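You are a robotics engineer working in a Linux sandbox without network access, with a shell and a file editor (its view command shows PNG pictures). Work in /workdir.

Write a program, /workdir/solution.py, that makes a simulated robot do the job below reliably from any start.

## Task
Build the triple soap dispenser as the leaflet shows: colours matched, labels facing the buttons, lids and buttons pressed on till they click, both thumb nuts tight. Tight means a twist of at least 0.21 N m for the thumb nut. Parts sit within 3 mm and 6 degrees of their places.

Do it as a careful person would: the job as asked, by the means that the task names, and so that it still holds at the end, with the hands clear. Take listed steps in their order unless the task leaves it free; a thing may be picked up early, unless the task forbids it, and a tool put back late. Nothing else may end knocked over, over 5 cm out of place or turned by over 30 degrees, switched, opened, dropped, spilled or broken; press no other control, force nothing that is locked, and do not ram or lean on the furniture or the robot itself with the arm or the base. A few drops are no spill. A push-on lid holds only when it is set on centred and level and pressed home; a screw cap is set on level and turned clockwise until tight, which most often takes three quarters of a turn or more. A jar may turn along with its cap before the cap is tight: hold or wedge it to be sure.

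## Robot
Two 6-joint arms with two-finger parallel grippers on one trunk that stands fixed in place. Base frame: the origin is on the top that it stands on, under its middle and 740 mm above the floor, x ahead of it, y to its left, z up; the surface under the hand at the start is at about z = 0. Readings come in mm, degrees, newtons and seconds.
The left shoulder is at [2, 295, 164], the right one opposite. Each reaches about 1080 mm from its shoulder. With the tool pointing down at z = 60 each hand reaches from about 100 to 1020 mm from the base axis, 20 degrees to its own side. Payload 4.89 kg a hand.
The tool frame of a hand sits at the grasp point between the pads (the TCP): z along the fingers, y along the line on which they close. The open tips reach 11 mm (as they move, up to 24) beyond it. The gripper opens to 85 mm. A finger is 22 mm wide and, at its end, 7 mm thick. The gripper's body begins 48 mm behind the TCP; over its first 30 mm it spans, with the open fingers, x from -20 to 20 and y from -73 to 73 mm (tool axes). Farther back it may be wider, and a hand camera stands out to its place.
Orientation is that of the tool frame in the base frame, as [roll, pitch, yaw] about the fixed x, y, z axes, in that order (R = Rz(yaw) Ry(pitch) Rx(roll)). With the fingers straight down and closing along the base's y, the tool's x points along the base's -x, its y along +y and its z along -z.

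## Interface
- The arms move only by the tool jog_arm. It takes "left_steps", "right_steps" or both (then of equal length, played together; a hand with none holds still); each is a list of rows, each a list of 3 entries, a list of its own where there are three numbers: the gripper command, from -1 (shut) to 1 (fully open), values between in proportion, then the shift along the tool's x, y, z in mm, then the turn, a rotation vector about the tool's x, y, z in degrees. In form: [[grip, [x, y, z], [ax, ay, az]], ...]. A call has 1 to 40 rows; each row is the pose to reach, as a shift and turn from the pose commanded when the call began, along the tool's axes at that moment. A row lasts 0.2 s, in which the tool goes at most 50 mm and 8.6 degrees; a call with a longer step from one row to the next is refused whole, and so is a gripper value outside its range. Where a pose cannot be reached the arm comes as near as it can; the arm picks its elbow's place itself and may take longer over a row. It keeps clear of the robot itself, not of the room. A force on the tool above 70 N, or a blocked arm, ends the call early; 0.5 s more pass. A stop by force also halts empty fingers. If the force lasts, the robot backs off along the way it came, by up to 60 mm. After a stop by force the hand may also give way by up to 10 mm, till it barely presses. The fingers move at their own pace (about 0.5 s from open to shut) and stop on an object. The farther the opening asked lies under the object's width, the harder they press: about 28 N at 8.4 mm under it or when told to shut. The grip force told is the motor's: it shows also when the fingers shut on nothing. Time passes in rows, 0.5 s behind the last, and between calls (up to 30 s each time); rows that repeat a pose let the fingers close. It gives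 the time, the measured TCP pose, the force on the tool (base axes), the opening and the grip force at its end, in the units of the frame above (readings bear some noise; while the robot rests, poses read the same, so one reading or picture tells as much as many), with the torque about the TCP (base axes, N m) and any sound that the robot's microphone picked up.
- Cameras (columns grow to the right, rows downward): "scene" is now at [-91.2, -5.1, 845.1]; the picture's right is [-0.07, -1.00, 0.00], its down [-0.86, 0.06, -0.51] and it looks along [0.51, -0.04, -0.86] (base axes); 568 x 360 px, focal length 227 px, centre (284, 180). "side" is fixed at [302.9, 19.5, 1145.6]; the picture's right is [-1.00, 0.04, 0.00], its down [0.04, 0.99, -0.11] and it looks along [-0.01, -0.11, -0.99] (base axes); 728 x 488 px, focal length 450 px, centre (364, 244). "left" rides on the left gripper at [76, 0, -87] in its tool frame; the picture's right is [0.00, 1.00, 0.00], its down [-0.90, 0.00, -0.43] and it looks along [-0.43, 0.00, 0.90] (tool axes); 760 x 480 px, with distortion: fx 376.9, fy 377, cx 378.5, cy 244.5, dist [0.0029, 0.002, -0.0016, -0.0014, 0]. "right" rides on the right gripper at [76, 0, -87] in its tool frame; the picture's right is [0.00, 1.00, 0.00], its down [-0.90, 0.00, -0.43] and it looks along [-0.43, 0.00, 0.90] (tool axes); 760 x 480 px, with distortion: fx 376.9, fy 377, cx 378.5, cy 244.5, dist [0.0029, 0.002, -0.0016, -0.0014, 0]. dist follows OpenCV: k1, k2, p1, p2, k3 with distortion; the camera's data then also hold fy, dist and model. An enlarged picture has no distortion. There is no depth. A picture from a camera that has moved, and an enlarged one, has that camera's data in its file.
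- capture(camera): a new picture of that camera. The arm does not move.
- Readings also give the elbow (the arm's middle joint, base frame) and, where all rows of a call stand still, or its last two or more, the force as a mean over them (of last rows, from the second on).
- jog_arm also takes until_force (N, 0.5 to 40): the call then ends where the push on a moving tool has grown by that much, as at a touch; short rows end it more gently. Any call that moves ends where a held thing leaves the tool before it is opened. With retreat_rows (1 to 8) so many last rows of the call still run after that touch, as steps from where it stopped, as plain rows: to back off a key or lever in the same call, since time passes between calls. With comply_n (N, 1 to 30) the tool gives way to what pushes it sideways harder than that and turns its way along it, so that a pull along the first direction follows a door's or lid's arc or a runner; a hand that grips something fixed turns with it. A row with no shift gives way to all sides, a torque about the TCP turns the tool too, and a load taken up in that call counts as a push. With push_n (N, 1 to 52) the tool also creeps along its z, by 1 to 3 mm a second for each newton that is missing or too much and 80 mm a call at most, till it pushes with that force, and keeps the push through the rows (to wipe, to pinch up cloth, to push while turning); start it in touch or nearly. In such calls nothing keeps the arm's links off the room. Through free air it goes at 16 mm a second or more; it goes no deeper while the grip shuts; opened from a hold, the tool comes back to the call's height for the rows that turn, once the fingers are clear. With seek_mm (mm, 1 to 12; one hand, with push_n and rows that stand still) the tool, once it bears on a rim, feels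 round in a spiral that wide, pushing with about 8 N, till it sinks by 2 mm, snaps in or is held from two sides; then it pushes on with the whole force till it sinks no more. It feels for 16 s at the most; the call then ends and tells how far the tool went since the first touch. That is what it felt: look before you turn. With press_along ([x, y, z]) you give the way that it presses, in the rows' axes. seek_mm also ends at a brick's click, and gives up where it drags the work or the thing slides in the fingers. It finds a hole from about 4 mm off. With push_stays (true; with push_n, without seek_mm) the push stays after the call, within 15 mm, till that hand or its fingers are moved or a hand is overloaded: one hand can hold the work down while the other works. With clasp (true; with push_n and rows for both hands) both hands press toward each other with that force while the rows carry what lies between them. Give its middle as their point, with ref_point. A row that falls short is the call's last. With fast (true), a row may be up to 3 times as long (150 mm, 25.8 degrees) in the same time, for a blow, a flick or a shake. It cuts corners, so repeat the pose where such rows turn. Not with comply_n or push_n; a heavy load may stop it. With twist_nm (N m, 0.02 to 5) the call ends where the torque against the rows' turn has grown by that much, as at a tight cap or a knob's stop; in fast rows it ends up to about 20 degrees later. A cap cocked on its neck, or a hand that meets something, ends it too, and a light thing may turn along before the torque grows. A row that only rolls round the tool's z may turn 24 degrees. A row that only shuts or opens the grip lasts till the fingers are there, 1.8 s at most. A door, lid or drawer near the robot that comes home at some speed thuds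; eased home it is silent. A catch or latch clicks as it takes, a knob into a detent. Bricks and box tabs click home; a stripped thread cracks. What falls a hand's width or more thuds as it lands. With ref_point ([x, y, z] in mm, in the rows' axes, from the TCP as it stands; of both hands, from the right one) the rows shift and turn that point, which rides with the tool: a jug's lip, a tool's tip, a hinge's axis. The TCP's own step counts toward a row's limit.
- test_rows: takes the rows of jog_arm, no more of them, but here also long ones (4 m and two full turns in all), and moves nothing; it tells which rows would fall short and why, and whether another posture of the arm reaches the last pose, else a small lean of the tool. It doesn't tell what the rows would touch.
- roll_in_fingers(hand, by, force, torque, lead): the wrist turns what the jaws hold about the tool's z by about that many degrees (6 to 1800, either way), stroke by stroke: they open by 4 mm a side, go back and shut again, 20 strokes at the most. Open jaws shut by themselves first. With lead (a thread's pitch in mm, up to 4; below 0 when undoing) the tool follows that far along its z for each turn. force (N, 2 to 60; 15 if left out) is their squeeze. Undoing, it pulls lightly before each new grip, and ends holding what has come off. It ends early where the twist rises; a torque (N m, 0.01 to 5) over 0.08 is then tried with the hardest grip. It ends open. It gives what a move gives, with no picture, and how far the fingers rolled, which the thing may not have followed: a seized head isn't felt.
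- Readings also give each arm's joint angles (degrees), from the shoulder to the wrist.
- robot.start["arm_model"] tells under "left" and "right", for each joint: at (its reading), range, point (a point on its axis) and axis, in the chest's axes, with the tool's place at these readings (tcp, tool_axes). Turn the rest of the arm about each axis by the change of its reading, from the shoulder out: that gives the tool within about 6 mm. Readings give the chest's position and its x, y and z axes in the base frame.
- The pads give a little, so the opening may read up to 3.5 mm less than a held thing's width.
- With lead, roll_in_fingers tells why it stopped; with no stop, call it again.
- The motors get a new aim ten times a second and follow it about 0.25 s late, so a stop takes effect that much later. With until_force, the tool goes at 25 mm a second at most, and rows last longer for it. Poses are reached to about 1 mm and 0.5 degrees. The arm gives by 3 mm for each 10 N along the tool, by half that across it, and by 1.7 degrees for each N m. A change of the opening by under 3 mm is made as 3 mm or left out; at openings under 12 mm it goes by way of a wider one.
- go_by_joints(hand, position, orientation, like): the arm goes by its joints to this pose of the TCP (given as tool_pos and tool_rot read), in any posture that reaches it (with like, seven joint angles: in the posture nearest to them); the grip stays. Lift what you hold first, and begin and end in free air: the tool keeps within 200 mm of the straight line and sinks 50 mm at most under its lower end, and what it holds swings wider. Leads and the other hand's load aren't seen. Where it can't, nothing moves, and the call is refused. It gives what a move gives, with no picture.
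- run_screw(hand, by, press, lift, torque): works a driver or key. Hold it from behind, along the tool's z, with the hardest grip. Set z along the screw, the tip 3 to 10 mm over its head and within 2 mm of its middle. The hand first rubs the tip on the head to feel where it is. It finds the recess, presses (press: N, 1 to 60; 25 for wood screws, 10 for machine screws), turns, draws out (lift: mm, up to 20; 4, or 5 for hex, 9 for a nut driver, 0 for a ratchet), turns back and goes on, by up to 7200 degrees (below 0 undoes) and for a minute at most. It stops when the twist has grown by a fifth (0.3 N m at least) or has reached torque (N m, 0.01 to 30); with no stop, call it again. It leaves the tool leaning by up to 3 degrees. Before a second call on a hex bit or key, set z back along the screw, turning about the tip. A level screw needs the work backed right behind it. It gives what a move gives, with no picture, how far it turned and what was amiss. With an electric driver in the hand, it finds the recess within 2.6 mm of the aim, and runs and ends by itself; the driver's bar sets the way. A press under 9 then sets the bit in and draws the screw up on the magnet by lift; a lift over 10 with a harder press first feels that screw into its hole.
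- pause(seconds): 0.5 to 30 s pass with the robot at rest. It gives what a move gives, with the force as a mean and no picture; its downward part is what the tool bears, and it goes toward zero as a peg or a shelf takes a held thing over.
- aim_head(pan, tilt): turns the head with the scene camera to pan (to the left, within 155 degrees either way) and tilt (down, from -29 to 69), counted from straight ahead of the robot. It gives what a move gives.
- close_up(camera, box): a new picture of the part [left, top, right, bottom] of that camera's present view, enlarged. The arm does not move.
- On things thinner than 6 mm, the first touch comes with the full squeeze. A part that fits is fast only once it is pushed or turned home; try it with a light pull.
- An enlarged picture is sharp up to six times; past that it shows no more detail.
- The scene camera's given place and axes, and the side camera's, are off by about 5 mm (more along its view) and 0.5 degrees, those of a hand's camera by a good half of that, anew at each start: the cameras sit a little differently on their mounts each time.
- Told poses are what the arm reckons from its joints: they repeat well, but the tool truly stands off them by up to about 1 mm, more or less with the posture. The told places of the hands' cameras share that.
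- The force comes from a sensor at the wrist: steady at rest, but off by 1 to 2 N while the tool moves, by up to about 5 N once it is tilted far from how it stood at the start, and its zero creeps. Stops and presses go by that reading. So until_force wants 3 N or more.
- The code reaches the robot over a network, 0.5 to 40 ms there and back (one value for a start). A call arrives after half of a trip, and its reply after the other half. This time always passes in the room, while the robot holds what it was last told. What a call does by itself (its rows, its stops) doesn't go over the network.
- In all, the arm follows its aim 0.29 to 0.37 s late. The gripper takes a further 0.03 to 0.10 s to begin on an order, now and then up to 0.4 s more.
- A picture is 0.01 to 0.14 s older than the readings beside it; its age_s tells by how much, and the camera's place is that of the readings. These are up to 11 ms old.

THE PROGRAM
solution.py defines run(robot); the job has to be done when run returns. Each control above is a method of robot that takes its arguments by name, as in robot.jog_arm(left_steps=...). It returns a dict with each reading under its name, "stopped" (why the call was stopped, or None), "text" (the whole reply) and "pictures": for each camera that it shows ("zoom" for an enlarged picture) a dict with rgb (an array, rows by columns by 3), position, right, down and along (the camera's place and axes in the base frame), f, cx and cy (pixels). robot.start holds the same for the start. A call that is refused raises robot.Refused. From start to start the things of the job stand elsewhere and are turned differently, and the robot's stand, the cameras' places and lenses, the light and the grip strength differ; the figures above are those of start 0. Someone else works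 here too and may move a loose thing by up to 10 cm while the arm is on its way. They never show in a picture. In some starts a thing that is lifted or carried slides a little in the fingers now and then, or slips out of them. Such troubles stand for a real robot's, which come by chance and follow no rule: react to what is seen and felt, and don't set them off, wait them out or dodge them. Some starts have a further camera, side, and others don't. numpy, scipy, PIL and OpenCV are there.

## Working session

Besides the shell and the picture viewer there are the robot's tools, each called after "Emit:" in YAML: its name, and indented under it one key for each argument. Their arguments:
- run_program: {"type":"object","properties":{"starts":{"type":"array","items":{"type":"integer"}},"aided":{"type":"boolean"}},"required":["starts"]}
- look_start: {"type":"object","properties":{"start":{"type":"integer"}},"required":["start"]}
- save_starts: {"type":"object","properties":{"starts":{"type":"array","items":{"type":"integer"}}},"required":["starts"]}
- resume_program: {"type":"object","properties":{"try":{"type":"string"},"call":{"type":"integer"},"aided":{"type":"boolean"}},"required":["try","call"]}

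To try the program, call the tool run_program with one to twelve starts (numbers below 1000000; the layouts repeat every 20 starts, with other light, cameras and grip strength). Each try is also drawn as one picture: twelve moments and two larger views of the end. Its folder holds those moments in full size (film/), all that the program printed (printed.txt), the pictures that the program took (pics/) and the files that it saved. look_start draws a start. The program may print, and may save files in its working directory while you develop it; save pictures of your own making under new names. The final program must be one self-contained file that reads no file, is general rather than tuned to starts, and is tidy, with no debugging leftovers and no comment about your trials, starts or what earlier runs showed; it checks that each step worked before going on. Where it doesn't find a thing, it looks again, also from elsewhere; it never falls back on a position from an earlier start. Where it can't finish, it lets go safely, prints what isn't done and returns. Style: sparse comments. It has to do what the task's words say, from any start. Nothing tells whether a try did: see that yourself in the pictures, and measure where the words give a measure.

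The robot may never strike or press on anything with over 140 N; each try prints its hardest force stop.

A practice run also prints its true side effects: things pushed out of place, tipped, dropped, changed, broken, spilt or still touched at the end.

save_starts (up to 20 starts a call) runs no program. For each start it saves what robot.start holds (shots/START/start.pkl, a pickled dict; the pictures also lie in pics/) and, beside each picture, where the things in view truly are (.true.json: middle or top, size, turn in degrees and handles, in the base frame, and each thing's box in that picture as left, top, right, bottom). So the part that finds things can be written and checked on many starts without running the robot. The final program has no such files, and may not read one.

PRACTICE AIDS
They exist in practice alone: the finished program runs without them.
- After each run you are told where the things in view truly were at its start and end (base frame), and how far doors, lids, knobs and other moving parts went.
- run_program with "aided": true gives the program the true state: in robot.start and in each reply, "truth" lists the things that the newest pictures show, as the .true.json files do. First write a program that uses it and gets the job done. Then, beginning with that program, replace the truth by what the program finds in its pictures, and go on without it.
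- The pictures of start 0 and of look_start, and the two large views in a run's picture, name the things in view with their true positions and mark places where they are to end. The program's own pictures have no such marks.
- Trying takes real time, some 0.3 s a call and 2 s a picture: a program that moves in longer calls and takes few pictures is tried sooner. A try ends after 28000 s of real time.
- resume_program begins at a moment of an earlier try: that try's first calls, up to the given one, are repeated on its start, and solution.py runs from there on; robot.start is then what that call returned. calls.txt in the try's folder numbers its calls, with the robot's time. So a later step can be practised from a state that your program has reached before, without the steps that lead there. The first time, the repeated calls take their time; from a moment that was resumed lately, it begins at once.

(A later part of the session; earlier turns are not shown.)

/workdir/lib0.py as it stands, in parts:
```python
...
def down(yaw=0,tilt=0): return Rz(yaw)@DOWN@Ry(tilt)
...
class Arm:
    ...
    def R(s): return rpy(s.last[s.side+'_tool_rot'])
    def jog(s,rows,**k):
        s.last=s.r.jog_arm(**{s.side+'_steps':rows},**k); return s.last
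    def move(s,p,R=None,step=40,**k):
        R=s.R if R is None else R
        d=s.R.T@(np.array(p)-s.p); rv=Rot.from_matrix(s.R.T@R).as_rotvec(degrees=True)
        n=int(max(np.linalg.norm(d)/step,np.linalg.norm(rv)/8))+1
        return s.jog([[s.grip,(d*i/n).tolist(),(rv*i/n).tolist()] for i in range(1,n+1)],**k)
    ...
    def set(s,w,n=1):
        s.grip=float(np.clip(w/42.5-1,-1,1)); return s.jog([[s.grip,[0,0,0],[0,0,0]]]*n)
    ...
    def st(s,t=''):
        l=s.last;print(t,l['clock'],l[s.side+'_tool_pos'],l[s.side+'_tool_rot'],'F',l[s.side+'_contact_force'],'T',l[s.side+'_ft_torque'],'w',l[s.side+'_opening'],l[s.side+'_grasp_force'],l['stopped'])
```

```bash
cd /workdir; python3 -c "
import pickle,numpy as np,cv2
from PIL import Image
W=Image.new('RGB',(5*304,4*192))
for s in range(20):
    d=pickle.load(open(f'shots/{s}/start.pkl','rb'))
    W.paste(Image.fromarray(d['pictures']['left']['rgb']).rotate(180).resize((304,192),Image.LANCZOS),((s%5)*304,(s//5)*192))
    o=[]
    for c in ('left','right'):
        p=d['pictures'][c];a=p['rgb'].astype(float);m=np.median(a[:200].reshape(-1,3),0)
        n=(a-cv2.GaussianBlur(a,(0,0),2))[440:470,90:130].std((0,1))
        o.append((m,n.round(1),p['cx'],p['cy'],p['dist'][0]))
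    print(s,*o[0],*o[1])
W.save('pics/a.png')
"
```

```text
0 [138. 126. 112.] [1.  0.9 0.9] 378.5 244.5 0.0029 [163. 140. 122.] [1.1 1.1 1.1] 378.5 244.5 0.0029
1 [129. 114. 102.] [2. 2. 2.] 378.5 244.5 0.0029 [129. 118. 113.] [2.1 2.  2.1] 378.5 244.5 0.0029
2 [135. 136. 136.] [1.1 1.1 1.2] 378.5 244.5 0.0029 [138. 130. 123.] [0.9 0.9 0.9] 378.5 244.5 0.0029
3 [105.  93.  88.] [1.4 1.3 1.3] 378.5 244.5 0.0029 [122. 112. 105.] [2.3 2.3 2.3] 378.5 244.5 0.0029
4 [139. 126. 117.] [1.8 1.8 1.8] 378.5 244.5 0.0029 [113. 108. 108.] [1.1 1.1 1.1] 378.5 244.5 0.0029
5 [116. 107.  96.] [2.1 2.1 2.1] 378.5 244.5 0.0029 [110. 104.  95.] [0.8 0.9 0.8] 378.5 244.5 0.0029
6 [113. 106. 101.] [1.  1.  0.9] 378.5 244.5 0.0029 [116. 110. 104.] [2.3 2.3 2.3] 378.5 244.5 0.0029
7 [143. 132. 119.] [1. 1. 1.] 378.5 244.5 0.0029 [132. 128. 121.] [1.1 1.  1. ] 378.5 244.5 0.0029
8 [146. 127. 108.] [2.3 2.2 2.3] 378.5 244.5 0.0029 [122. 112. 100.] [0.8 0.8 0.8] 378.5 244.5 0.0029
9 [106. 101.  99.] [2.1 2.  2.1] 378.5 244.5 0.0029 [136. 131. 130.] [2.6 2.6 2.7] 378.5 244.5 0.0029
10 [98. 97. 94.] [1.5 1.5 1.5] 378.5 244.5 0.0029 [118. 123. 123.] [2.2 2.2 2.2] 378.5 244.5 0.0029
11 [104.  99.  88.] [1. 1. 1.] 378.5 244.5 0.0029 [131. 125. 113.] [1.5 1.5 1.4] 378.5 244.5 0.0029
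12 [109. 105. 100.] [1.1 1.1 1.1] 378.5 244.5 0.0029 [117. 110. 105.] [2.4 2.4 2.3] 378.5 244.5 0.0029
13 [132. 120. 104.] [1.9 1.8 1.8] 378.5 244.5 0.0029 [119. 113. 103.] [1. 1. 1.] 378.5 244.5 0.0029
14 [107.  99.  94.] [0.7 0.7 0.7] 378.5 244.5 0.0029 [130. 120. 115.] [1.6 1.6 1.6] 378.5 244.5 0.0029
15 [107.  98.  89.] [1.1 1.1 1.1] 378.5 244.5 0.0029 [105.  98.  90.] [1. 1. 1.] 378.5 244.5 0.0029
16 [131. 120. 111.] [2.2 2.1 2.1] 378.5 244.5 0.0029 [138. 130. 125.] [1.2 1.2 1.2] 378.5 244.5 0.0029
17 [109.  99.  92.] [1.5 1.5 1.5] 378.5 244.5 0.0029 [128. 115. 106.] [1.4 1.4 1.4] 378.5 244.5 0.0029
18 [144. 129. 121.] [2.2 2.2 2.1] 378.5 244.5 0.0029 [144. 137. 130.] [2.4 2.4 2.4] 378.5 244.5 0.0029
19 [113. 106. 102.] [1.4 1.5 1.4] 378.5 244.5 0.0029 [135. 122. 114.] [1.1 1.1 1.1] 378.5 244.5 0.0029
```

View /workdir/pics/a.png

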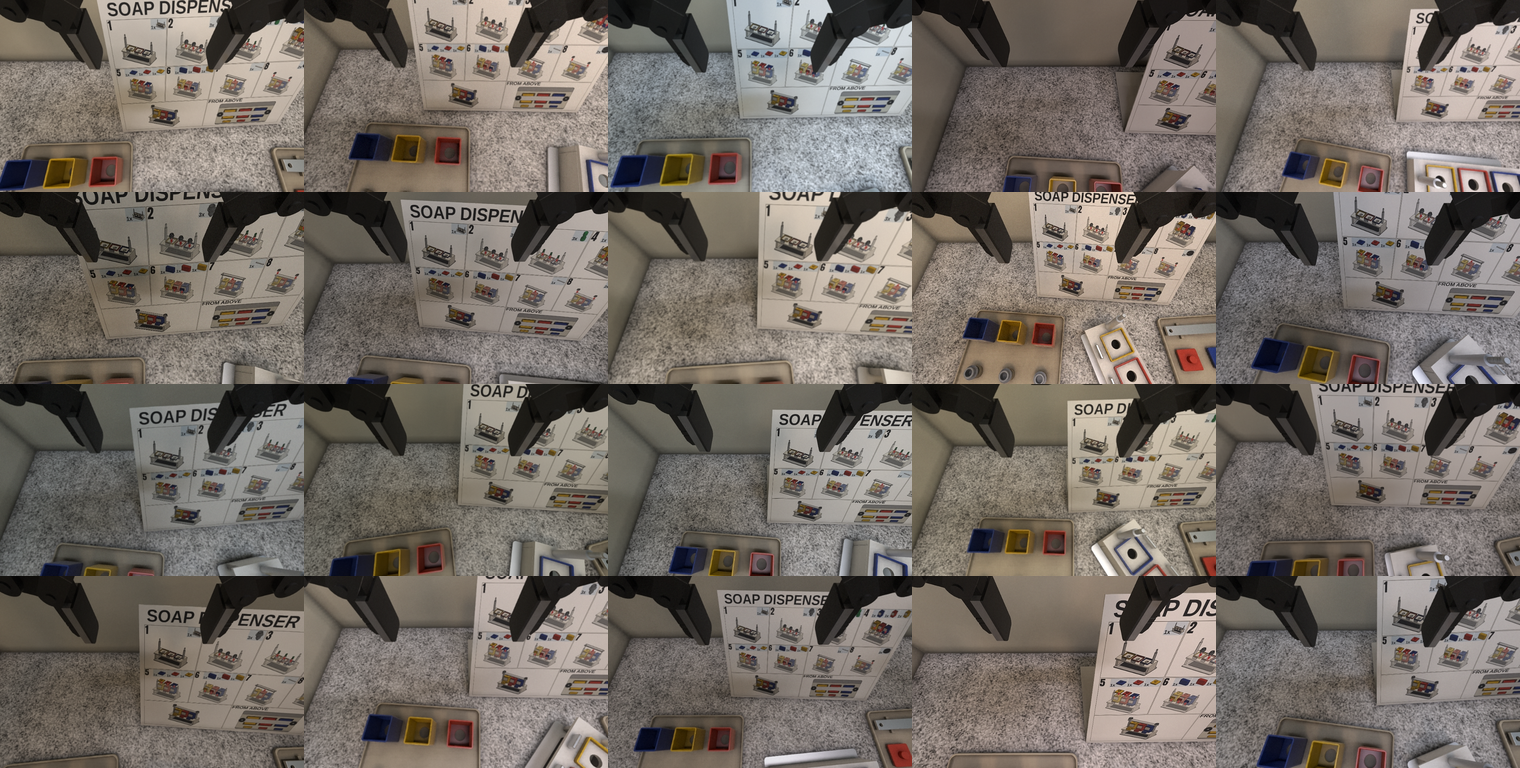

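```bash
mkdir -p /workdir/src; cd /workdir; cat > src/a_core.py <<'E'
"""Builds the triple soap dispenser: nozzles, valves, tanks, lids, buttons, lock bar, thumb nuts.

Lengths are in mm, angles in degrees, poses are 4 x 4 matrices in the base frame.
"""
import functools
import itertools

import cv2
import numpy as np
from scipy import ndimage
from scipy.optimize import least_squares
from scipy.spatial import cKDTree
from scipy.spatial.transform import Rotation

# ---------------------------------------------------------------- poses

UP = np.array([0.0, 0.0, 1.0])


def turn(vector):
    return Rotation.from_rotvec(np.array(vector, float), degrees=True).as_matrix()


def turn_of(matrix):
    return Rotation.from_matrix(matrix[:3, :3]).as_rotvec(degrees=True)


def pose(place=(0, 0, 0), axes=None, yaw=0.0):
    T = np.eye(4)
    T[:3, :3] = turn([0, 0, yaw]) if axes is None else axes
    T[:3, 3] = place
    return T


def inv(T):
    return pose(-T[:3, :3].T @ T[:3, 3], T[:3, :3].T)


def apply(T, points):
    return np.asarray(points, float) @ T[:3, :3].T + T[:3, 3]


def yaw_of(T):
    return np.degrees(np.arctan2(T[1, 0], T[0, 0]))


def tilt_of(T):
    return np.degrees(np.arccos(np.clip(T[2, 2], -1, 1)))


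def wrap(angle, period=360.0):
    return (angle + period / 2) % period - period / 2


def norm(v):
    return np.linalg.norm(v, axis=-1)


def unit(v):
    v = np.asarray(v, float)
    return v / np.maximum(norm(v), 1e-9)[..., None]


def raised(T, by):
    return pose([0, 0, by]) @ T


def pointing_down(place, yaw=0.0, lean=0.0):
    """Tool pose; at yaw 0 the hand camera is on the robot's side, lean 25 makes it look straight down."""
    return pose(place, turn([0, 0, yaw]) @ np.diag([-1.0, 1.0, -1.0]) @ turn([0, lean, 0]))


# ---------------------------------------------------------------- shapes

class Solid:
    """A closed surface through a run of rings, listed from the bottom outside upward."""

    def __init__(self, rings, hollow=False, at=None):
        m, n = len(rings), len(rings[0])
        self.points = np.concatenate(rings)
        if at is not None:
            self.points = apply(at, self.points)
        faces = []
        for i, j in itertools.product(range(m if hollow else m - 1), range(n)):
            low, high, k = i * n, (i + 1) % m * n, (j + 1) % n
            faces += [(low + j, low + k, high + k), (low + j, high + k, high + j)]
        if not hollow:
            top = (m - 1) * n
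            faces += [f for j in range(1, n - 1) for f in ((0, j + 1, j), (top, top + j, top + j + 1))]
        self.faces = np.array(faces)
        a, b, c = self.points[self.faces.T]
        self.normals = unit(np.cross(b - a, c - a))
        self.levels = (self.normals * a).sum(1)
        owner = {(f[k], f[(k + 1) % 3]): i for i, f in enumerate(faces) for k in range(3)}
        self.edges = np.array([(p, q, i, owner[q, p]) for (p, q), i in owner.items()])

    def facing(self, eye):
        return self.normals @ eye > self.levels

    def outline(self, eye):
        front = self.facing(eye)
        edges = self.edges[front[self.edges[:, 2]] & ~front[self.edges[:, 3]]]
        return self.points[edges[:, 0]], self.points[edges[:, 1]]


def lathe(profile, **options):
    a = np.linspace(0, 2 * np.pi, 28, endpoint=False)
    return Solid([np.c_[r * np.cos(a), r * np.sin(a), np.full(28, z)] for r, z in profile], **options)


def block(hx, hy, radius, profile, **options):
    """A rounded box; the profile lists (inset, height)."""
    rings = []
    for inset, z in profile:
        r = max(radius - inset, 0.05)
        rings.append(np.array([(sx * (hx - inset - r) + r * np.cos(a), sy * (hy - inset - r) + r * np.sin(a), z)
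                               for k, (sx, sy) in enumerate(((1, 1), (-1, 1), (-1, -1), (1, -1)))
                               for a in (k + np.linspace(0, 1, 5 if radius > 0.5 else 2)) * np.pi / 2]))
    return Solid(rings, **options)


def box(x, y, z):
    return block((x[1] - x[0]) / 2, abs(y[1] - y[0]) / 2, 0, [(0, z[0]), (0, z[1])],
                 at=pose([sum(x) / 2, sum(y) / 2, 0]))


E
cat > src/c_vision.py <<'E'
# ---------------------------------------------------------------- pictures

HUES = {"red": (2, 17), "yellow": (45, 15), "green": (140, 35), "blue": (226, 28)}


class View:
    """A picture with its camera; mount is the correction to the camera's told place."""

    def __init__(self, picture, mount=np.eye(4), gains=np.ones(3)):
        axes = np.array([picture["right"], picture["down"], picture["along"]], float).T
        self.told = pose(picture["position"], Rotation.from_matrix(axes).as_matrix())
        self.T = self.told @ mount
        self.focal = np.array([picture["f"], picture.get("fy", picture["f"])], float)
        self.centre = np.array([picture["cx"], picture["cy"]], float) - 0.5
        self.dist = np.array(picture.get("dist", np.zeros(5)), float)
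        self.rgb = cv2.GaussianBlur(np.asarray(picture["rgb"], np.float32), (0, 0), 0.6) * np.float32(gains)
        self.size = np.array(self.rgb.shape[1::-1])
        self.tool = None
        self.hands = []
        self.maps = {}

    @property
    def eye(self):
        return self.T[:3, 3]

    def project(self, points, camera=None):
        q = apply(inv(self.T if camera is None else camera), points)
        x, y = np.moveaxis(q[..., :2] / np.maximum(q[..., 2:], 1.0), -1, 0)
        k1, k2, p1, p2, k3 = self.dist
        r = np.minimum(x * x + y * y, 4.0)
        g = 1 + r * (k1 + r * (k2 + r * k3))
        near = r < 4.0
        bent = [x * g + near * (2 * p1 * x * y + p2 * (r + 2 * x * x)),
                y * g + near * (p1 * (r + 2 * y * y) + 2 * p2 * x * y)]
        return np.stack(bent, -1) * self.focal + self.centre

    def rays(self, pixels):
        flat = ((np.asarray(pixels, float) - self.centre) / self.focal).reshape(-1, 1, 2)
        flat = cv2.undistortPoints(flat, np.eye(3), self.dist).reshape(-1, 2)
        return np.c_[flat, np.ones(len(flat))] @ self.T[:3, :3].T

    def on_level(self, pixels, z):
        rays = self.rays(pixels)
        return self.eye + rays * ((z - self.eye[2]) / np.minimum(rays[:, 2:], -1e-3))

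    def scale(self, point):
        """Pixels per mm at that point."""
        return self.focal[0] / max((np.asarray(point) - self.eye) @ self.T[:3, 2], 20.0)

    def inside(self, pixels, margin=0.0):
        return ((pixels >= margin) & (pixels <= self.size - 1 - margin)).all(-1)

    def sample(self, pixels, image=None):
        pixels = np.float32(pixels)
        return cv2.remap(self.rgb if image is None else image, pixels[..., 0], pixels[..., 1], cv2.INTER_LINEAR,
                         borderMode=cv2.BORDER_REPLICATE)

    def likeness(self, material):
        """How much each pixel looks like the material, from 0 to 1."""
        if material not in self.maps:
            self.maps[material] = np.float32(np.clip(self._likeness(material), 0, 1))
        return self.maps[material]

    def _likeness(self, material):
        if material in HUES:
            hue, saturation, value = cv2.split(cv2.cvtColor(self.rgb, cv2.COLOR_RGB2HSV))
            middle, width = HUES[material]
            floor = {"yellow": 0.38, "red": 0.2}.get(material, 0.17)
            return (np.clip((width - abs(wrap(hue - middle))) / 6 + 0.5, 0, 1)
                    * np.clip((saturation * value / (value + 4) - floor) / 0.22, 0, 1))
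        if material == "black":
            grey = self.rgb.max(2)
            return (0.62 - grey / np.percentile(grey, 70)) / 0.25 + 0.5
        return np.zeros(self.rgb.shape[:2])

    def first_hit(self, pixels, bodies):
        """Depth and index of the nearest of the (solid, material, pose) bodies behind each pixel."""
        rays = self.rays(pixels)
        depth, index = np.full(len(rays), np.inf), np.full(len(rays), -1)
        for i, (solid, _, T) in enumerate(bodies):
            eye = apply(inv(T), self.eye)
            d = rays @ T[:3, :3] + 1e-12
            low, high = (solid.points.min(0) - eye) / d, (solid.points.max(0) - eye) / d
            near = np.flatnonzero(np.maximum(np.minimum(low, high).max(1), 0) <= np.maximum(low, high).min(1))
            front = solid.facing(eye)
            if not len(near) or not front.any():
                continue
            a, b, c = solid.points[solid.faces[front].T] - eye
            d = d[near]
            through = (d @ np.cross(a, b).T <= 0) & (d @ np.cross(b, c).T <= 0) & (d @ np.cross(c, a).T <= 0)
            reach = (solid.normals[front] * a).sum(1) / np.minimum(d @ solid.normals[front].T, -1e-9)
            reach = np.where(through, reach, np.inf).min(1)
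            closer = reach < depth[near]
            depth[near[closer]], index[near[closer]] = reach[closer], i
        return depth, index


def placed(shape, T):
    return [(solid, material, T) for solid, material in shape]


class Outline:
    """Points on the visible outline of a shape in a view, and the picture's edges beside them."""

    def __init__(self, view, shape, T, others=(), count=240):
        self.view = view
        eye = apply(inv(T), view.eye)
        lines = [(*solid.outline(eye), k) for k, (solid, material) in enumerate(shape) if material]
        a, b = (np.concatenate([line[i] for line in lines]) for i in (0, 1))
        piece = np.concatenate([np.full(len(line[0]), line[2]) for line in lines])
        ends = np.r_[0, np.cumsum(norm(np.cross(b - a, unit(a - eye))))]
        along = np.interp((np.arange(count) + 0.5) * ends[-1] / count, ends, np.arange(len(ends)))
        k = along.astype(int)
        points, tangents, piece = a[k] + (b - a)[k] * (along - k)[:, None], unit(b - a)[k], piece[k]
        pixels = view.project(apply(T, points))
        step = unit(view.project(apply(T, points + 0.1 * tangents)) - pixels)
        normals = np.c_[-step[:, 1], step[:, 0]]
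        bodies = placed(shape, T) + list(others) + view.hands
        depth = apply(inv(view.T) @ T, points)[:, 2]
        materials = np.array([body[1] or "" for body in bodies] + [""])
        keep = view.inside(pixels, 4) & (depth > 20)
        keep &= view.first_hit(pixels - 0.05 * normals, bodies)[0] > depth - 1.5
        behind, beside = view.first_hit(pixels + 2.5 * normals, bodies)
        keep &= (behind > depth - 4 * depth / view.focal[0] - 2) & (view.first_hit(pixels - 2 * normals, bodies)[1] < len(shape))
        keep &= (materials[beside] != materials[piece]) | np.isin(materials[piece], ("grey", "metal"))
        keep &= ~((beside >= len(bodies) - len(view.hands)) & (materials[piece] == "black"))
        self.points, self.pixels, self.normals = points[keep], pixels[keep], normals[keep]
        self.materials, self.piece = materials[piece][keep], piece[keep]
        self.seen = keep.mean()

    def search(self, reach):
        """Rates each spot across the outline, up to reach pixels away, as the shape's edge."""
        self.offsets = np.arange(-np.ceil(reach) - 3, np.ceil(reach) + 3.1, 0.5)
        lines = self.pixels[:, None] + self.normals[:, None] * self.offsets[:, None]
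        colours = self.view.sample(lines)
        slope = ndimage.gaussian_filter1d(colours, 1.4, axis=1, order=1, mode="nearest") * 2
        level = ndimage.uniform_filter1d(colours.mean(2), 17, axis=1, mode="nearest") + 15
        light = slope.mean(2)
        tint = norm(slope - light[..., None])
        self.contrast = np.hypot(light, 2 * tint)
        self.rating = 1 - np.exp(-self.contrast / level / 0.04)
        for material in set(self.materials) & {*HUES, "black"}:
            rows = self.materials == material
            if material == "black":
                self.contrast[rows] = np.maximum(light[rows], 0)
                self.rating[rows] = 1 - np.exp(-self.contrast[rows] / level[rows] / 0.1)
            else:
                self.contrast[rows] = np.hypot(0.3 * light[rows], tint[rows])
            like = self.view.sample(lines[rows], self.view.likeness(material))
            before, after = np.roll(like, 4, 1), np.roll(like, -5, 1)
            self.rating[rows] *= np.clip(1.5 * (before - (material != "black") * after), 0, 1)
        c = self.contrast
        left, right = np.roll(c, 1, 1), np.roll(c, -1, 1)
        self.rating *= (c >= left) & (c > right) & (abs(self.offsets) <= reach)
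        self.spots = self.offsets + 0.25 * np.clip((right - left) / np.maximum(2 * c - left - right, 1e-6), -1, 1)
        return self

    def shift(self, T, camera=None):
        return ((self.view.project(apply(T, self.points), camera) - self.pixels) * self.normals).sum(1)

    def match(self, shift, spread):
        """The best edge near each shifted point, and its weight."""
        weights = self.rating * np.exp(-0.5 * ((self.spots - shift[:, None]) / spread) ** 2)
        best = weights.argmax(1)
        rows = np.arange(len(best))
        return self.spots[rows, best], weights[rows, best]


def align(outlines, shifts, sigmas, spread, start=None):
    """Finds the parameters x, kept near 0 by their sigmas, with which shifts(x) lays the outlines on edges."""
    sigmas = np.array(sigmas, float)
    x = np.zeros(len(sigmas)) if start is None else np.array(start, float)
    free = np.flatnonzero(sigmas > 0)
    first = x.copy()
    base = np.concatenate(shifts(x))
    slopes = np.array([(np.concatenate(shifts(x + 0.01 * np.eye(len(x))[i])) - base) / 0.01 for i in free]).T
    cuts = np.cumsum([len(o.points) for o in outlines])[:-1]
    prior = np.diag(1.5 / sigmas[free] ** 2)
    for width in np.geomspace(max(spread, 0.8), 0.8, 12):
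        now = base + slopes @ (x - first)[free]
        spots, weights = map(np.concatenate, zip(*[o.match(s, width) for o, s in zip(outlines, np.split(now, cuts))]))
        weighted = slopes.T * weights
        x[free] += np.linalg.solve(weighted @ slopes + prior, weighted @ (spots - now) - prior @ x[free])
    return x


def nudged(T, x, axes=np.eye(3), about=(0, 0, 0)):
    """T shifted by x[:3] and turned by x[3:6] about its own point, both along the given axes."""
    pivot = apply(T, about)
    spin = turn(axes @ x[3:6])
    return pose(pivot + axes @ x[:3] - spin @ pivot, spin) @ T


def agreement(views, shape, T, others=(), count=240, slack=0.35):
    """The share of the outline that is visible and lies on edges, and the share that is visible."""
    weights, seen = [], 0.0
    for view in views:
        outline = Outline(view, shape, T, others, count)
        if len(outline.points) >= 8:
            spread = max(1.0, slack * view.scale(apply(T, outline.points.mean(0))))
            weights += list(outline.search(3 * spread).match(np.zeros(len(outline.points)), spread)[1])
            seen = max(seen, outline.seen)
    return (float(np.mean(weights)) if weights else 0.0), seen


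def fit(views, shape, T, sigmas, reaches=(4.0, 1.5), others=(), axes=np.eye(3), about=(0, 0, 0), count=240):
    """The pose near T at which the shape's outline suits the views best, and how well it does."""
    x = np.zeros(6)
    for reach in reaches:
        now = nudged(T, x, axes, about)
        outlines = [o for o in (Outline(view, shape, now, others, count) for view in views) if len(o.points) >= 8]
        if not outlines:
            return T, 0.0
        pixels = max(2.5, max(reach * o.view.scale(apply(now, o.points.mean(0))) for o in outlines))
        x = align([o.search(pixels) for o in outlines],
                  lambda x: [o.shift(nudged(T, x, axes, about)) for o in outlines], sigmas, 0.7 * pixels, x)
    T = nudged(T, x, axes, about)
    return T, agreement(views, shape, T, others, count)[0]


E
cat > dev.py <<'E'
import glob,pickle,json,sys,time
import numpy as np
np.set_printoptions(precision=2,suppress=True,linewidth=170)
for f in sorted(glob.glob('/workdir/src/[a-y]_*.py')): exec(compile(open(f).read(),f,'exec'))
from PIL import Image,ImageDraw
def draw(view,items,others=(),up=1,count=500,label=''):
    im=cv2.resize(np.uint8(np.clip(view.rgb,0,255)),None,fx=up,fy=up,interpolation=cv2.INTER_CUBIC)
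    for shape,T in items:
        o=Outline(view,shape,T,others,count)
        if len(o.points)<1: continue
        w=o.search(4).match(np.zeros(len(o.points)),1.2)[1]
        for p,k in zip(o.pixels,w): cv2.circle(im,tuple(int(round(a)) for a in ((p+.5)*up-.5)*16),12,(0,255,255) if k>.4 else (255,0,255),-1,cv2.LINE_AA,4)
    im=np.ascontiguousarray(im[::-1,::-1]);cv2.putText(im,label,(4,18),0,.6,(255,255,0),2)
    return im
def sheet(ims,out,cols,sc=1):
    ims=[cv2.resize(i,None,fx=sc,fy=sc,interpolation=cv2.INTER_AREA) for i in ims]
    h=max(i.shape[0] for i in ims);w=max(i.shape[1] for i in ims)
    W=np.zeros((h*((len(ims)+cols-1)//cols),w*cols,3),np.uint8)
    for k,i in enumerate(ims): W[k//cols*h:k//cols*h+i.shape[0],k%cols*w:k%cols*w+i.shape[1]]=i
    Image.fromarray(W).save(out)
E
cat > g1.py <<'E'
from dev import *
d=pickle.load(open('runs/003_start0/views.pkl','rb'))
M=pose([1.31,.1,.84],turn([.03,-.16,-.13]))
g=np.median(d['spin0']['rgb'][:200].reshape(-1,3),0);g=g.mean()/g;print(g)
names=[f'spin{i}' for i in range(6)]+['ftop','ftop_mid','ftop_l','ftop_r','fend','fend_z','fend_post','fback','fback_z']
grp=[0,1,2,3,4,5,6,6,6,6,7,7,7,8,8]
V=[View(d[n],M,g) for n in names]
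P=dict(deck=72,pitch=70,out=30,wall=3,h=8,ch=.8,chi=1,r=3.5,tabv=47,tabw=16,tabt=2.4,tabh=14,tch=1,post=112,pr=7,sh=167,sr=3.9,top=195,hole=10.8,front=58,back=38,end=125)
def frame(p):
    D=p['deck'];S=[]
    for k,c in enumerate(['yellow','red','blue']):
        at=pose([(k-1)*p['pitch'],0,D])
        S.append((block(p['out'],p['out'],p['r'],[(0,0),(0,p['h']-p['ch']),(p['ch'],p['h']),(p['wall']-p['chi'],p['h']),(p['wall'],p['h']-p['chi']),(p['wall'],0)],hollow=True,at=at),c))
        S.append((block(p['tabw'],p['tabt'],0,[(0,0),(0,p['tabh']-p['tch']),(p['tch'],p['tabh'])],at=at@pose([0,-p['tabv'],0])),'metal'))
    for s in(-1,1):
        at=pose([s*p['post'],0,0])
        S.append((lathe([(p['pr'],D),(p['pr'],p['sh']),(p['sr'],p['sh']),(p['sr'],p['top']-1),(p['sr']-1,p['top'])],at=at),'metal'))
    S.append((box((-p['end'],p['end']),(-p['front'],p['back']),(D-5,D)),'metal'))
    return S
T0=pose([369.5,-59,0],yaw=91.7)
S=frame(P)
for v,n in zip(V,names):
    T,q=fit([v],[s for s in S if s[1]!='metal'],T0,[9,9,9,0,0,5],(6,3,1.5),count=500);print(n,T[:3,3],yaw_of(T).round(2),round(q,2))
    if n=='ftop': T0=T
sheet([draw(V[i],[(S,T0)],count=1500) for i in(0,8,11,12,14,3)],'pics/a.png',2)
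E
python3 g1.py
```

```text
[0.88 0.99 1.17]
spin0 [364.39 -58.03   5.96] 91.63 0.81
spin1 [364.08 -57.48   5.91] 91.6 0.88
spin2 [367.86 -57.56   5.85] 91.64 0.43
spin3 [364.31 -59.11   5.44] 91.62 0.87
spin4 [367.01 -59.24   5.9 ] 91.67 0.4
spin5 [366.29 -58.3    6.37] 91.49 0.35
ftop [363.68 -58.28   5.71] 91.7 0.84
ftop_mid [363.29 -58.41   7.66] 91.65 0.8
ftop_l [363.52 -58.25   5.72] 91.71 0.7
ftop_r [363.46 -58.58   5.78] 91.65 0.64
fend [363.64 -59.11   6.74] 91.59 0.54
fend_z [363.67 -59.41   6.98] 91.66 0.48
fend_post [363.68 -58.28   5.71] 91.7 0.0
fback [364.29 -58.3    6.03] 91.55 0.73
fback_z [364.07 -58.33   6.56] 91.56 0.51
```

View /workdir/pics/a.png

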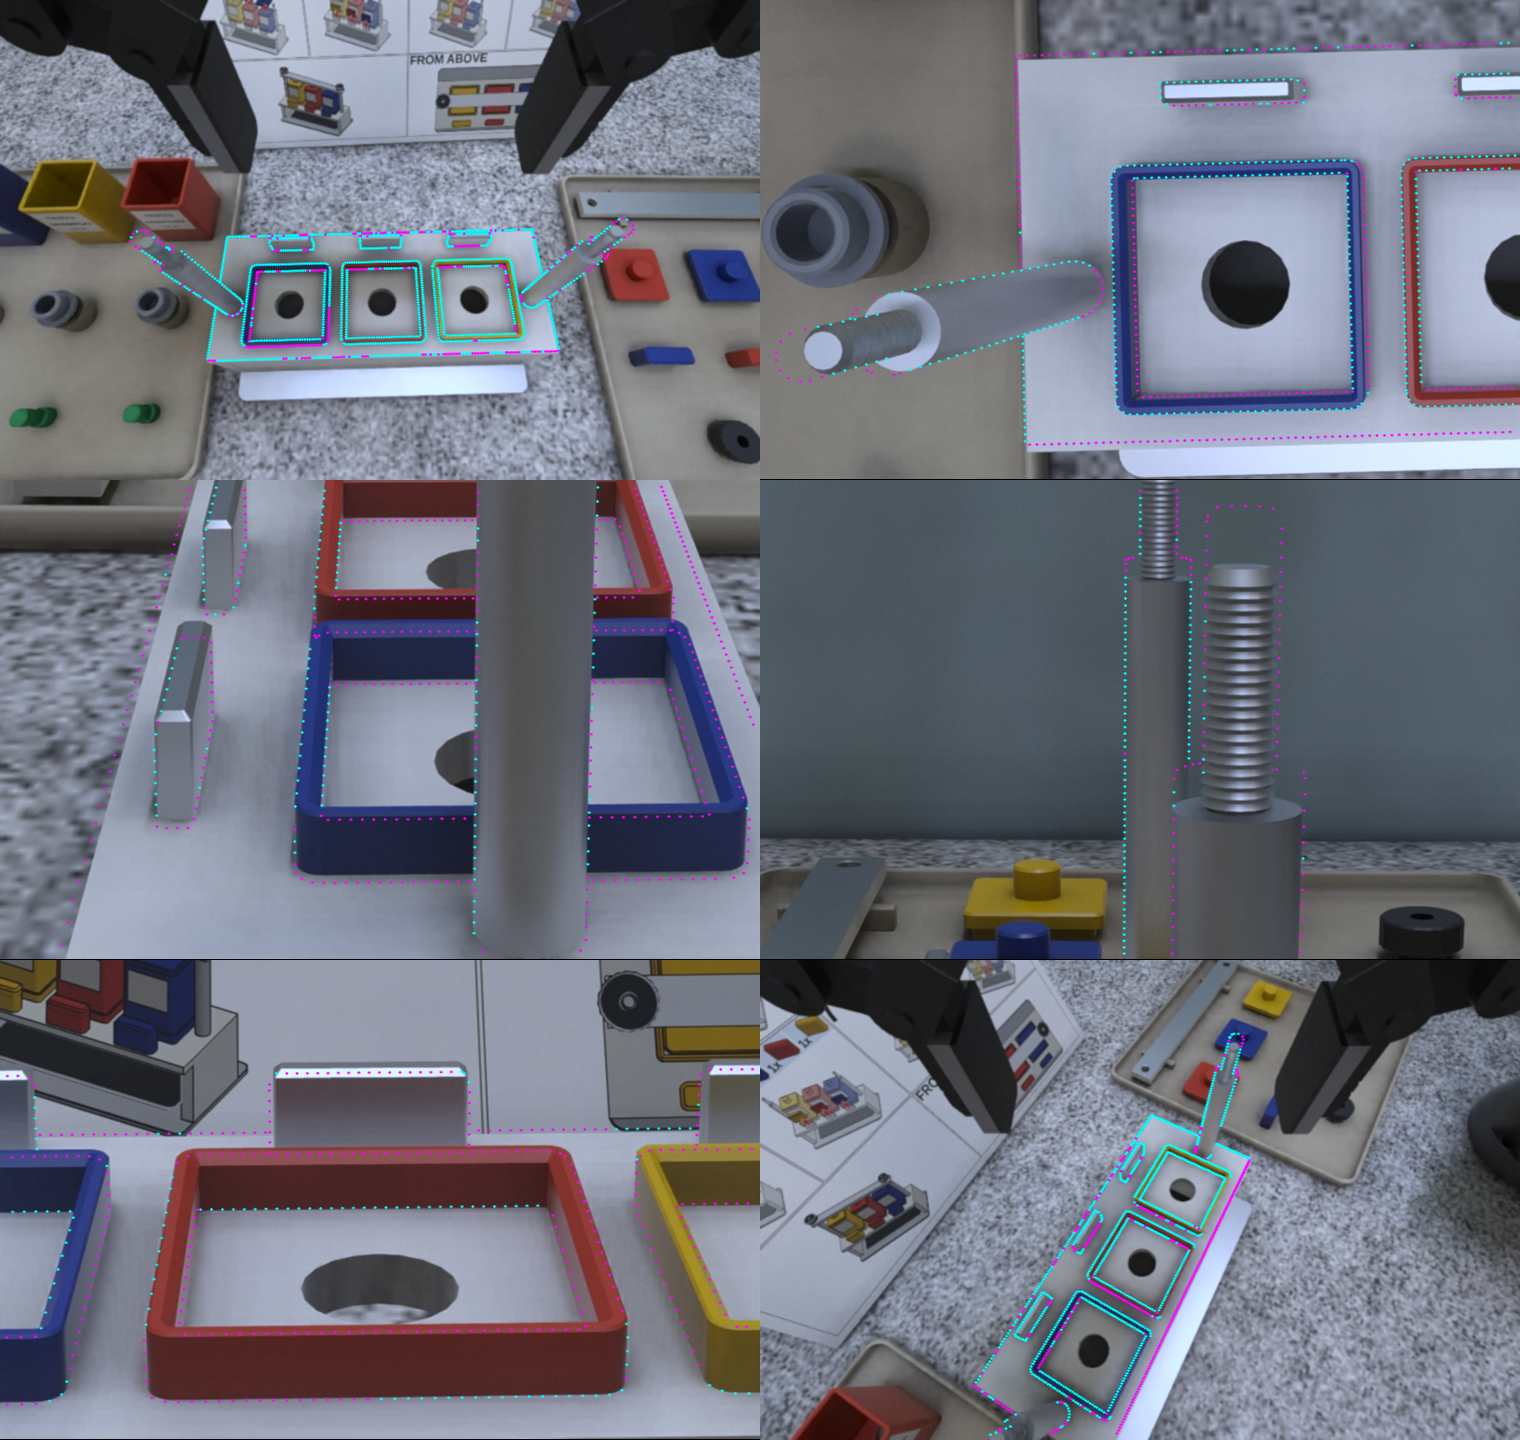

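```bash
cd /workdir; cat >> dev.py <<'E'
def geofit(views,grp,build,P,Ts,psig,gsig,fixed=(),others=None,reaches=(2,1,.6,.4),count=1200,pix=True):
    keys=[k for k in P if k not in fixed];P=dict(P);Ts=list(Ts);ng=len(Ts);po=0
    for reach in reaches:
        S=build(P);D=[build({**P,k:P[k]+.01}) for k in keys];O=[];J=[]
        for i,(v,g) in enumerate(zip(views,grp)):
            o=Outline(v,S,Ts[g],others[i] if others else (),count);o.search(max(2.5,reach*v.scale(apply(Ts[g],o.points.mean(0)))))
            dP=np.zeros((len(keys),len(o.points),3))
            for k in set(o.piece):
                s=S[k][0];rows=np.flatnonzero(o.piece==k);a,b=s.points[s.edges[:,0]],s.points[s.edges[:,1]];q=o.points[rows][:,None]
                t=np.clip(((q-a)*(b-a)).sum(2)/np.maximum(((b-a)**2).sum(1),1e-9),0,1);e=norm(a+t[...,None]*(b-a)-q).argmin(1);t=t[np.arange(len(e)),e][:,None]
                for j,Dj in enumerate(D):
                    dv=(Dj[k][0].points-s.points)/.01;dP[j,rows]=dv[s.edges[e,0]]*(1-t)+dv[s.edges[e,1]]*t
            O.append(o);J.append(dP)
        def shifts(x):
            return [((o.view.project(apply(nudged(Ts[g],x[6*g:6*g+6]),o.points+np.tensordot(x[6*ng:-1],dP,1)))+x[-1]-o.pixels)*o.normals).sum(1) for o,g,dP in zip(O,grp,J)]
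        x=align(O,shifts,list(psig)*ng+[gsig]*len(keys)+[1*pix],reach*3)
        Ts=[nudged(T,x[6*g:6*g+6]) for g,T in enumerate(Ts)]
        for k,dx in zip(keys,x[6*ng:]): P[k]+=dx
        for v in views: v.centre+=x[-1]
        po+=x[-1]
    print({k:round(float(v),2) for k,v in P.items()},'pix',round(po,2))
    return P,Ts
E
python3 - <<'E'
s=open('/workdir/g1.py').read().split("T0=pose([369.5")[0].replace('deck=72','deck=78')
s+='''
T0=pose([364,-58.4,0],yaw=91.65)
Ts=[T0]*9
for i,g_ in enumerate(grp):
    if 'z' not in names[i] and '_' not in names[i]: Ts[g_]=fit([V[i]],frame(P),T0,[2,2,2,0,0,1],(3,1.5),count=900)[0]
P,Ts=geofit(V,grp,frame,P,Ts,[1,1,1,.1,.1,.2],2,fixed=('deck','hole'),reaches=(2,1.5,1,.6,.4,.4))
for T in Ts: print(T[:3,3],turn_of(T@inv(T0)))
print([round(agreement([v],frame(P),Ts[g_],count=900)[0],2) for v,g_ in zip(V,grp)])
'''
open('/workdir/g1.py','w').write(s)
E
python3 g1.py; python3 - <<'E'
import pickle
from PIL import Image
import numpy as np
d=pickle.load(open('/workdir/runs/003_start0/views.pkl','rb'))
W=Image.new('RGB',(1500,900))
f=lambda n:Image.fromarray(np.uint8(255*(d[n]['rgb']/255.)**.6)).rotate(180)
W.paste(f('spin2').crop((130,0,630,200)).resize((1250,500),Image.LANCZOS),(0,0))
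W.paste(f('nut_held').crop((280,0,480,200)).resize((400,400),Image.LANCZOS),(0,500))
W.paste(f('gripper2').crop((180,0,580,400)),(400,500))
W.paste(f('button_side2').resize((633,400)),(800,500))
W.save('/workdir/pics/a.png')
E
```

```text
[0.88 0.99 1.17]
{'deck': 78.0, 'pitch': 69.69, 'out': 29.36, 'wall': 2.2, 'h': 8.39, 'ch': 2.88, 'chi': 2.77, 'r': 2.93, 'tabv': 46.87, 'tabw': 15.62, 'tabt': 1.64, 'tabh': 15.79, 'tch': 3.19, 'post': 111.51, 'pr': 6.99, 'sh': 168.69, 'sr': 3.87, 'top': 194.53, 'hole': 10.8, 'front': 56.84, 'back': 39.83, 'end': 124.65} pix 0.17
[363.96 -58.19  -0.42] [-0.05 -0.08 -0.03]
[363.72 -57.89  -0.35] [ 0.07 -0.   -0.03]
[363.12 -57.96  -0.21] [ 0.14  0.03 -0.03]
[363.52 -58.68  -0.52] [ 0.    0.12 -0.04]
[363.26 -58.93  -0.26] [-0.08  0.06 -0.02]
[362.25 -58.19  -0.15] [ 0.07  0.22 -0.01]
[363.54 -58.43  -0.1 ] [0.01 0.07 0.01]
[363.54 -58.53   0.16] [-0.04  0.07 -0.  ]
[364.18 -58.34  -0.7 ] [ 0.08 -0.04  0.03]
[0.75, 0.78, 0.82, 0.81, 0.8, 0.75, 0.8, 0.79, 0.76, 0.77, 0.66, 0.73, 0.62, 0.72, 0.68]
```

View /workdir/pics/a.png

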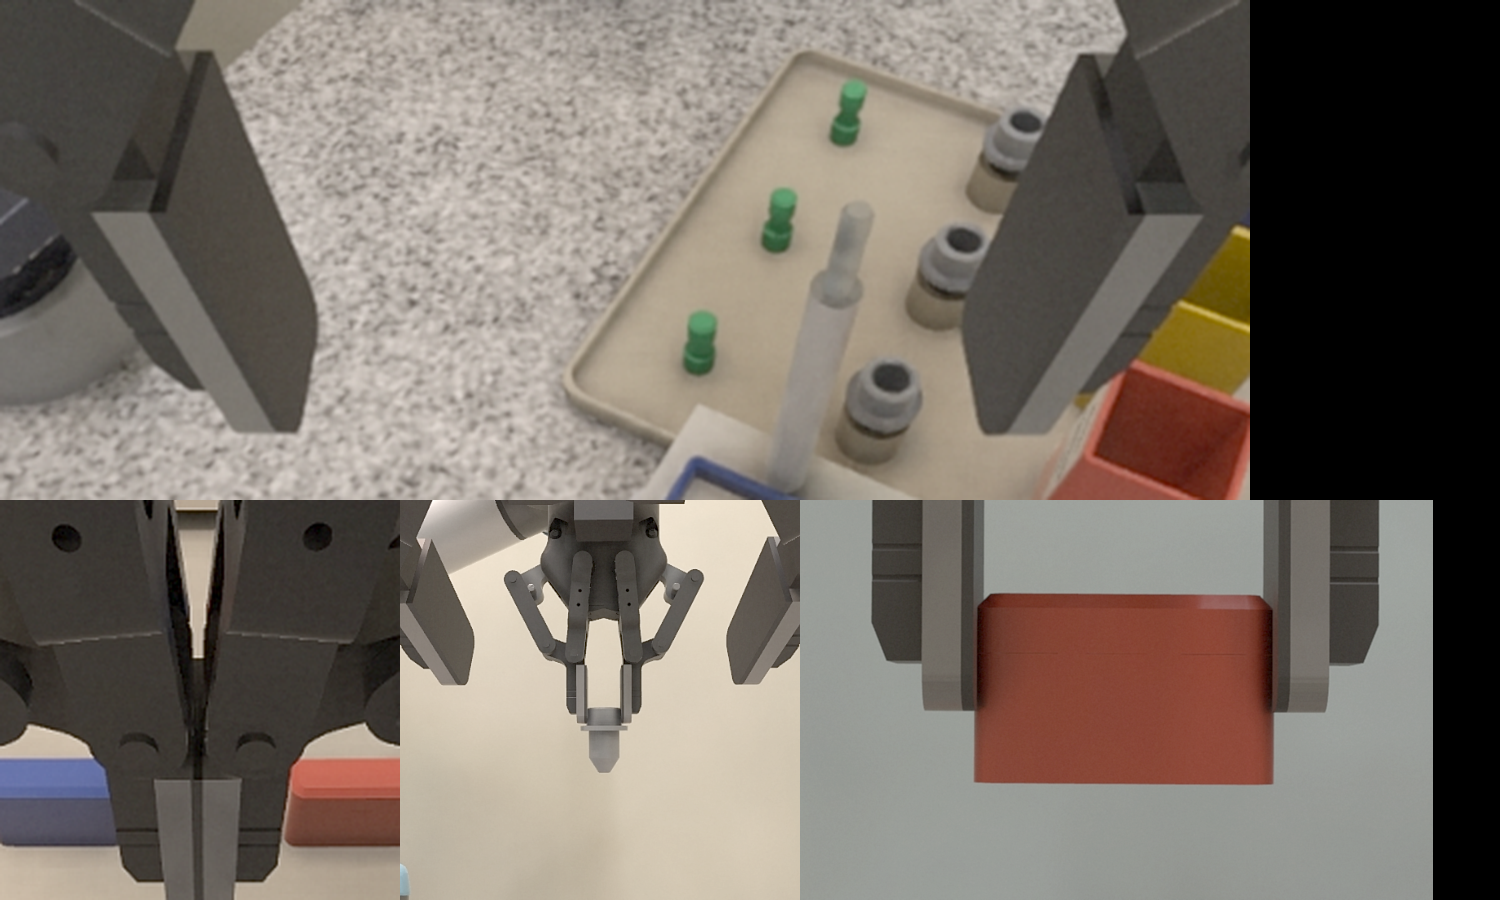

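```bash
cd /workdir; sed -i "s/fixed=('deck','hole')/fixed=('deck','hole','pitch')/; s/reaches=(2,1.5,1,.6,.4,.4)/reaches=(1,.6,.4)/; s/tabh=14/tabh=15/; s/front=58,back=38/front=57,back=40/; s/sh=167/sh=169/" g1.py; cat >> g1.py <<'E'
sheet([draw(V[i],[(frame(P),Ts[grp[i]])],count=1500) for i in(11,14)],'pics/a.png',2)
E
python3 g1.py
```

```text
[0.88 0.99 1.17]
{'deck': 78.0, 'pitch': 70.0, 'out': 29.88, 'wall': 3.1, 'h': 9.25, 'ch': 0.9, 'chi': 1.86, 'r': 3.6, 'tabv': 47.46, 'tabw': 15.65, 'tabt': 2.11, 'tabh': 14.73, 'tch': 0.45, 'post': 111.87, 'pr': 7.01, 'sh': 168.55, 'sr': 3.92, 'top': 193.95, 'hole': 10.8, 'front': 56.94, 'back': 39.8, 'end': 124.74} pix 0.17
[364.2  -58.21  -0.61] [-0.02 -0.04  0.02]
[363.89 -57.78  -0.61] [-0.06 -0.   -0.06]
[362.93 -58.04  -0.2 ] [-0.13  0.04  0.  ]
[363.66 -58.79  -0.71] [0.15 0.1  0.02]
[362.87 -59.17  -0.62] [-0.01  0.14 -0.04]
[362.06 -58.2   -0.33] [ 0.07  0.2  -0.02]
[363.44 -58.44  -0.3 ] [-0.    0.08  0.01]
[363.5  -59.22   0.06] [ 0.03  0.08 -0.01]
[364.43 -58.34  -0.74] [ 0.06  0.11 -0.02]
[0.75, 0.78, 0.8, 0.77, 0.78, 0.76, 0.81, 0.73, 0.79, 0.73, 0.72, 0.84, 0.58, 0.74, 0.79]
```

View /workdir/pics/a.png

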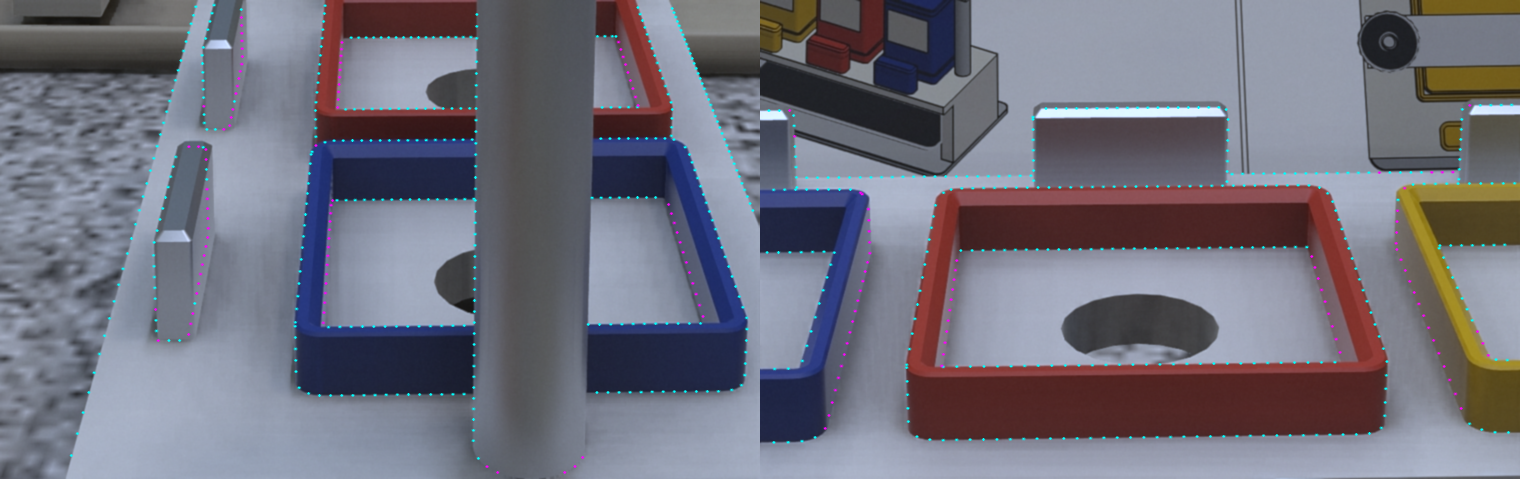

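```bash
cd /workdir; cat lib0.py > solution.py; cat >> solution.py <<'E'
def run(robot):
    L=Arm(robot,'left');R=Arm(robot,'right')
    def rows(A,poses): return [[A.grip,(A.R.T@(np.array(p)-A.p)).tolist(),Rot.from_matrix(A.R.T@M).as_rotvec(degrees=True).tolist()] for p,M in poses]
    def test(A,poses): return robot.test_rows(**{A.side+'_steps':rows(A,poses)})
    R.move([380,-330,250],down(0));R.set(50)
    r=test(R,[([200,-356,150],down(-90)),([200,-356,28],down(-90))]);print(r)
    r=test(R,[([300,-356,150],down(-90)),([300,-356,28],down(-90))]);print(r)
    for p in ([198,-356],[220,-426],[240,-400],[270,-432]):
        for yaw in (-150,-120,-90,-60,-30,0,30,60,90,120):
            o=''
            for lean in (-40,-30,-20,-10,0,10,20,30,40):
                M=down(yaw,lean)
                r=test(R,[([380,-330,250],M),(p+[120],M),(p+[28],M)]);t=r['text']
                o+='.' if 'short' not in t else 'X'
            print(p,yaw,o)
    print(t)
    # accuracy
    L.move([400,100,300],down(0));L.st('a');L.last=robot.pause(seconds=1);L.st('p')
    for d in [[.5,0,0],[.5,0,0],[-.3,0,0],[-.3,0,0],[0,.4,0],[0,-.4,0],[0,0,0],[0,0,5],[0,0,5],[0,0,5],[0,0,20],[0,0,-35],[2,0,0],[-2,0,0],[50,0,0],[-50,0,0],[0,50,0],[0,-50,0]]:
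        L.jog([[1,d,[0,0,0]]]);print(d,L.last['clock'],L.last['left_tool_pos'],L.last['left_tool_rot'],robot.pause(seconds=.5)['left_tool_pos'])
    for a in [[0,0,.3],[0,0,-.3],[.3,0,0],[-.3,0,0]]:
        L.jog([[1,[0,0,0],a]]);print(a,L.last['left_tool_pos'],L.last['left_tool_rot'])
E
```

```text
(no output)
```

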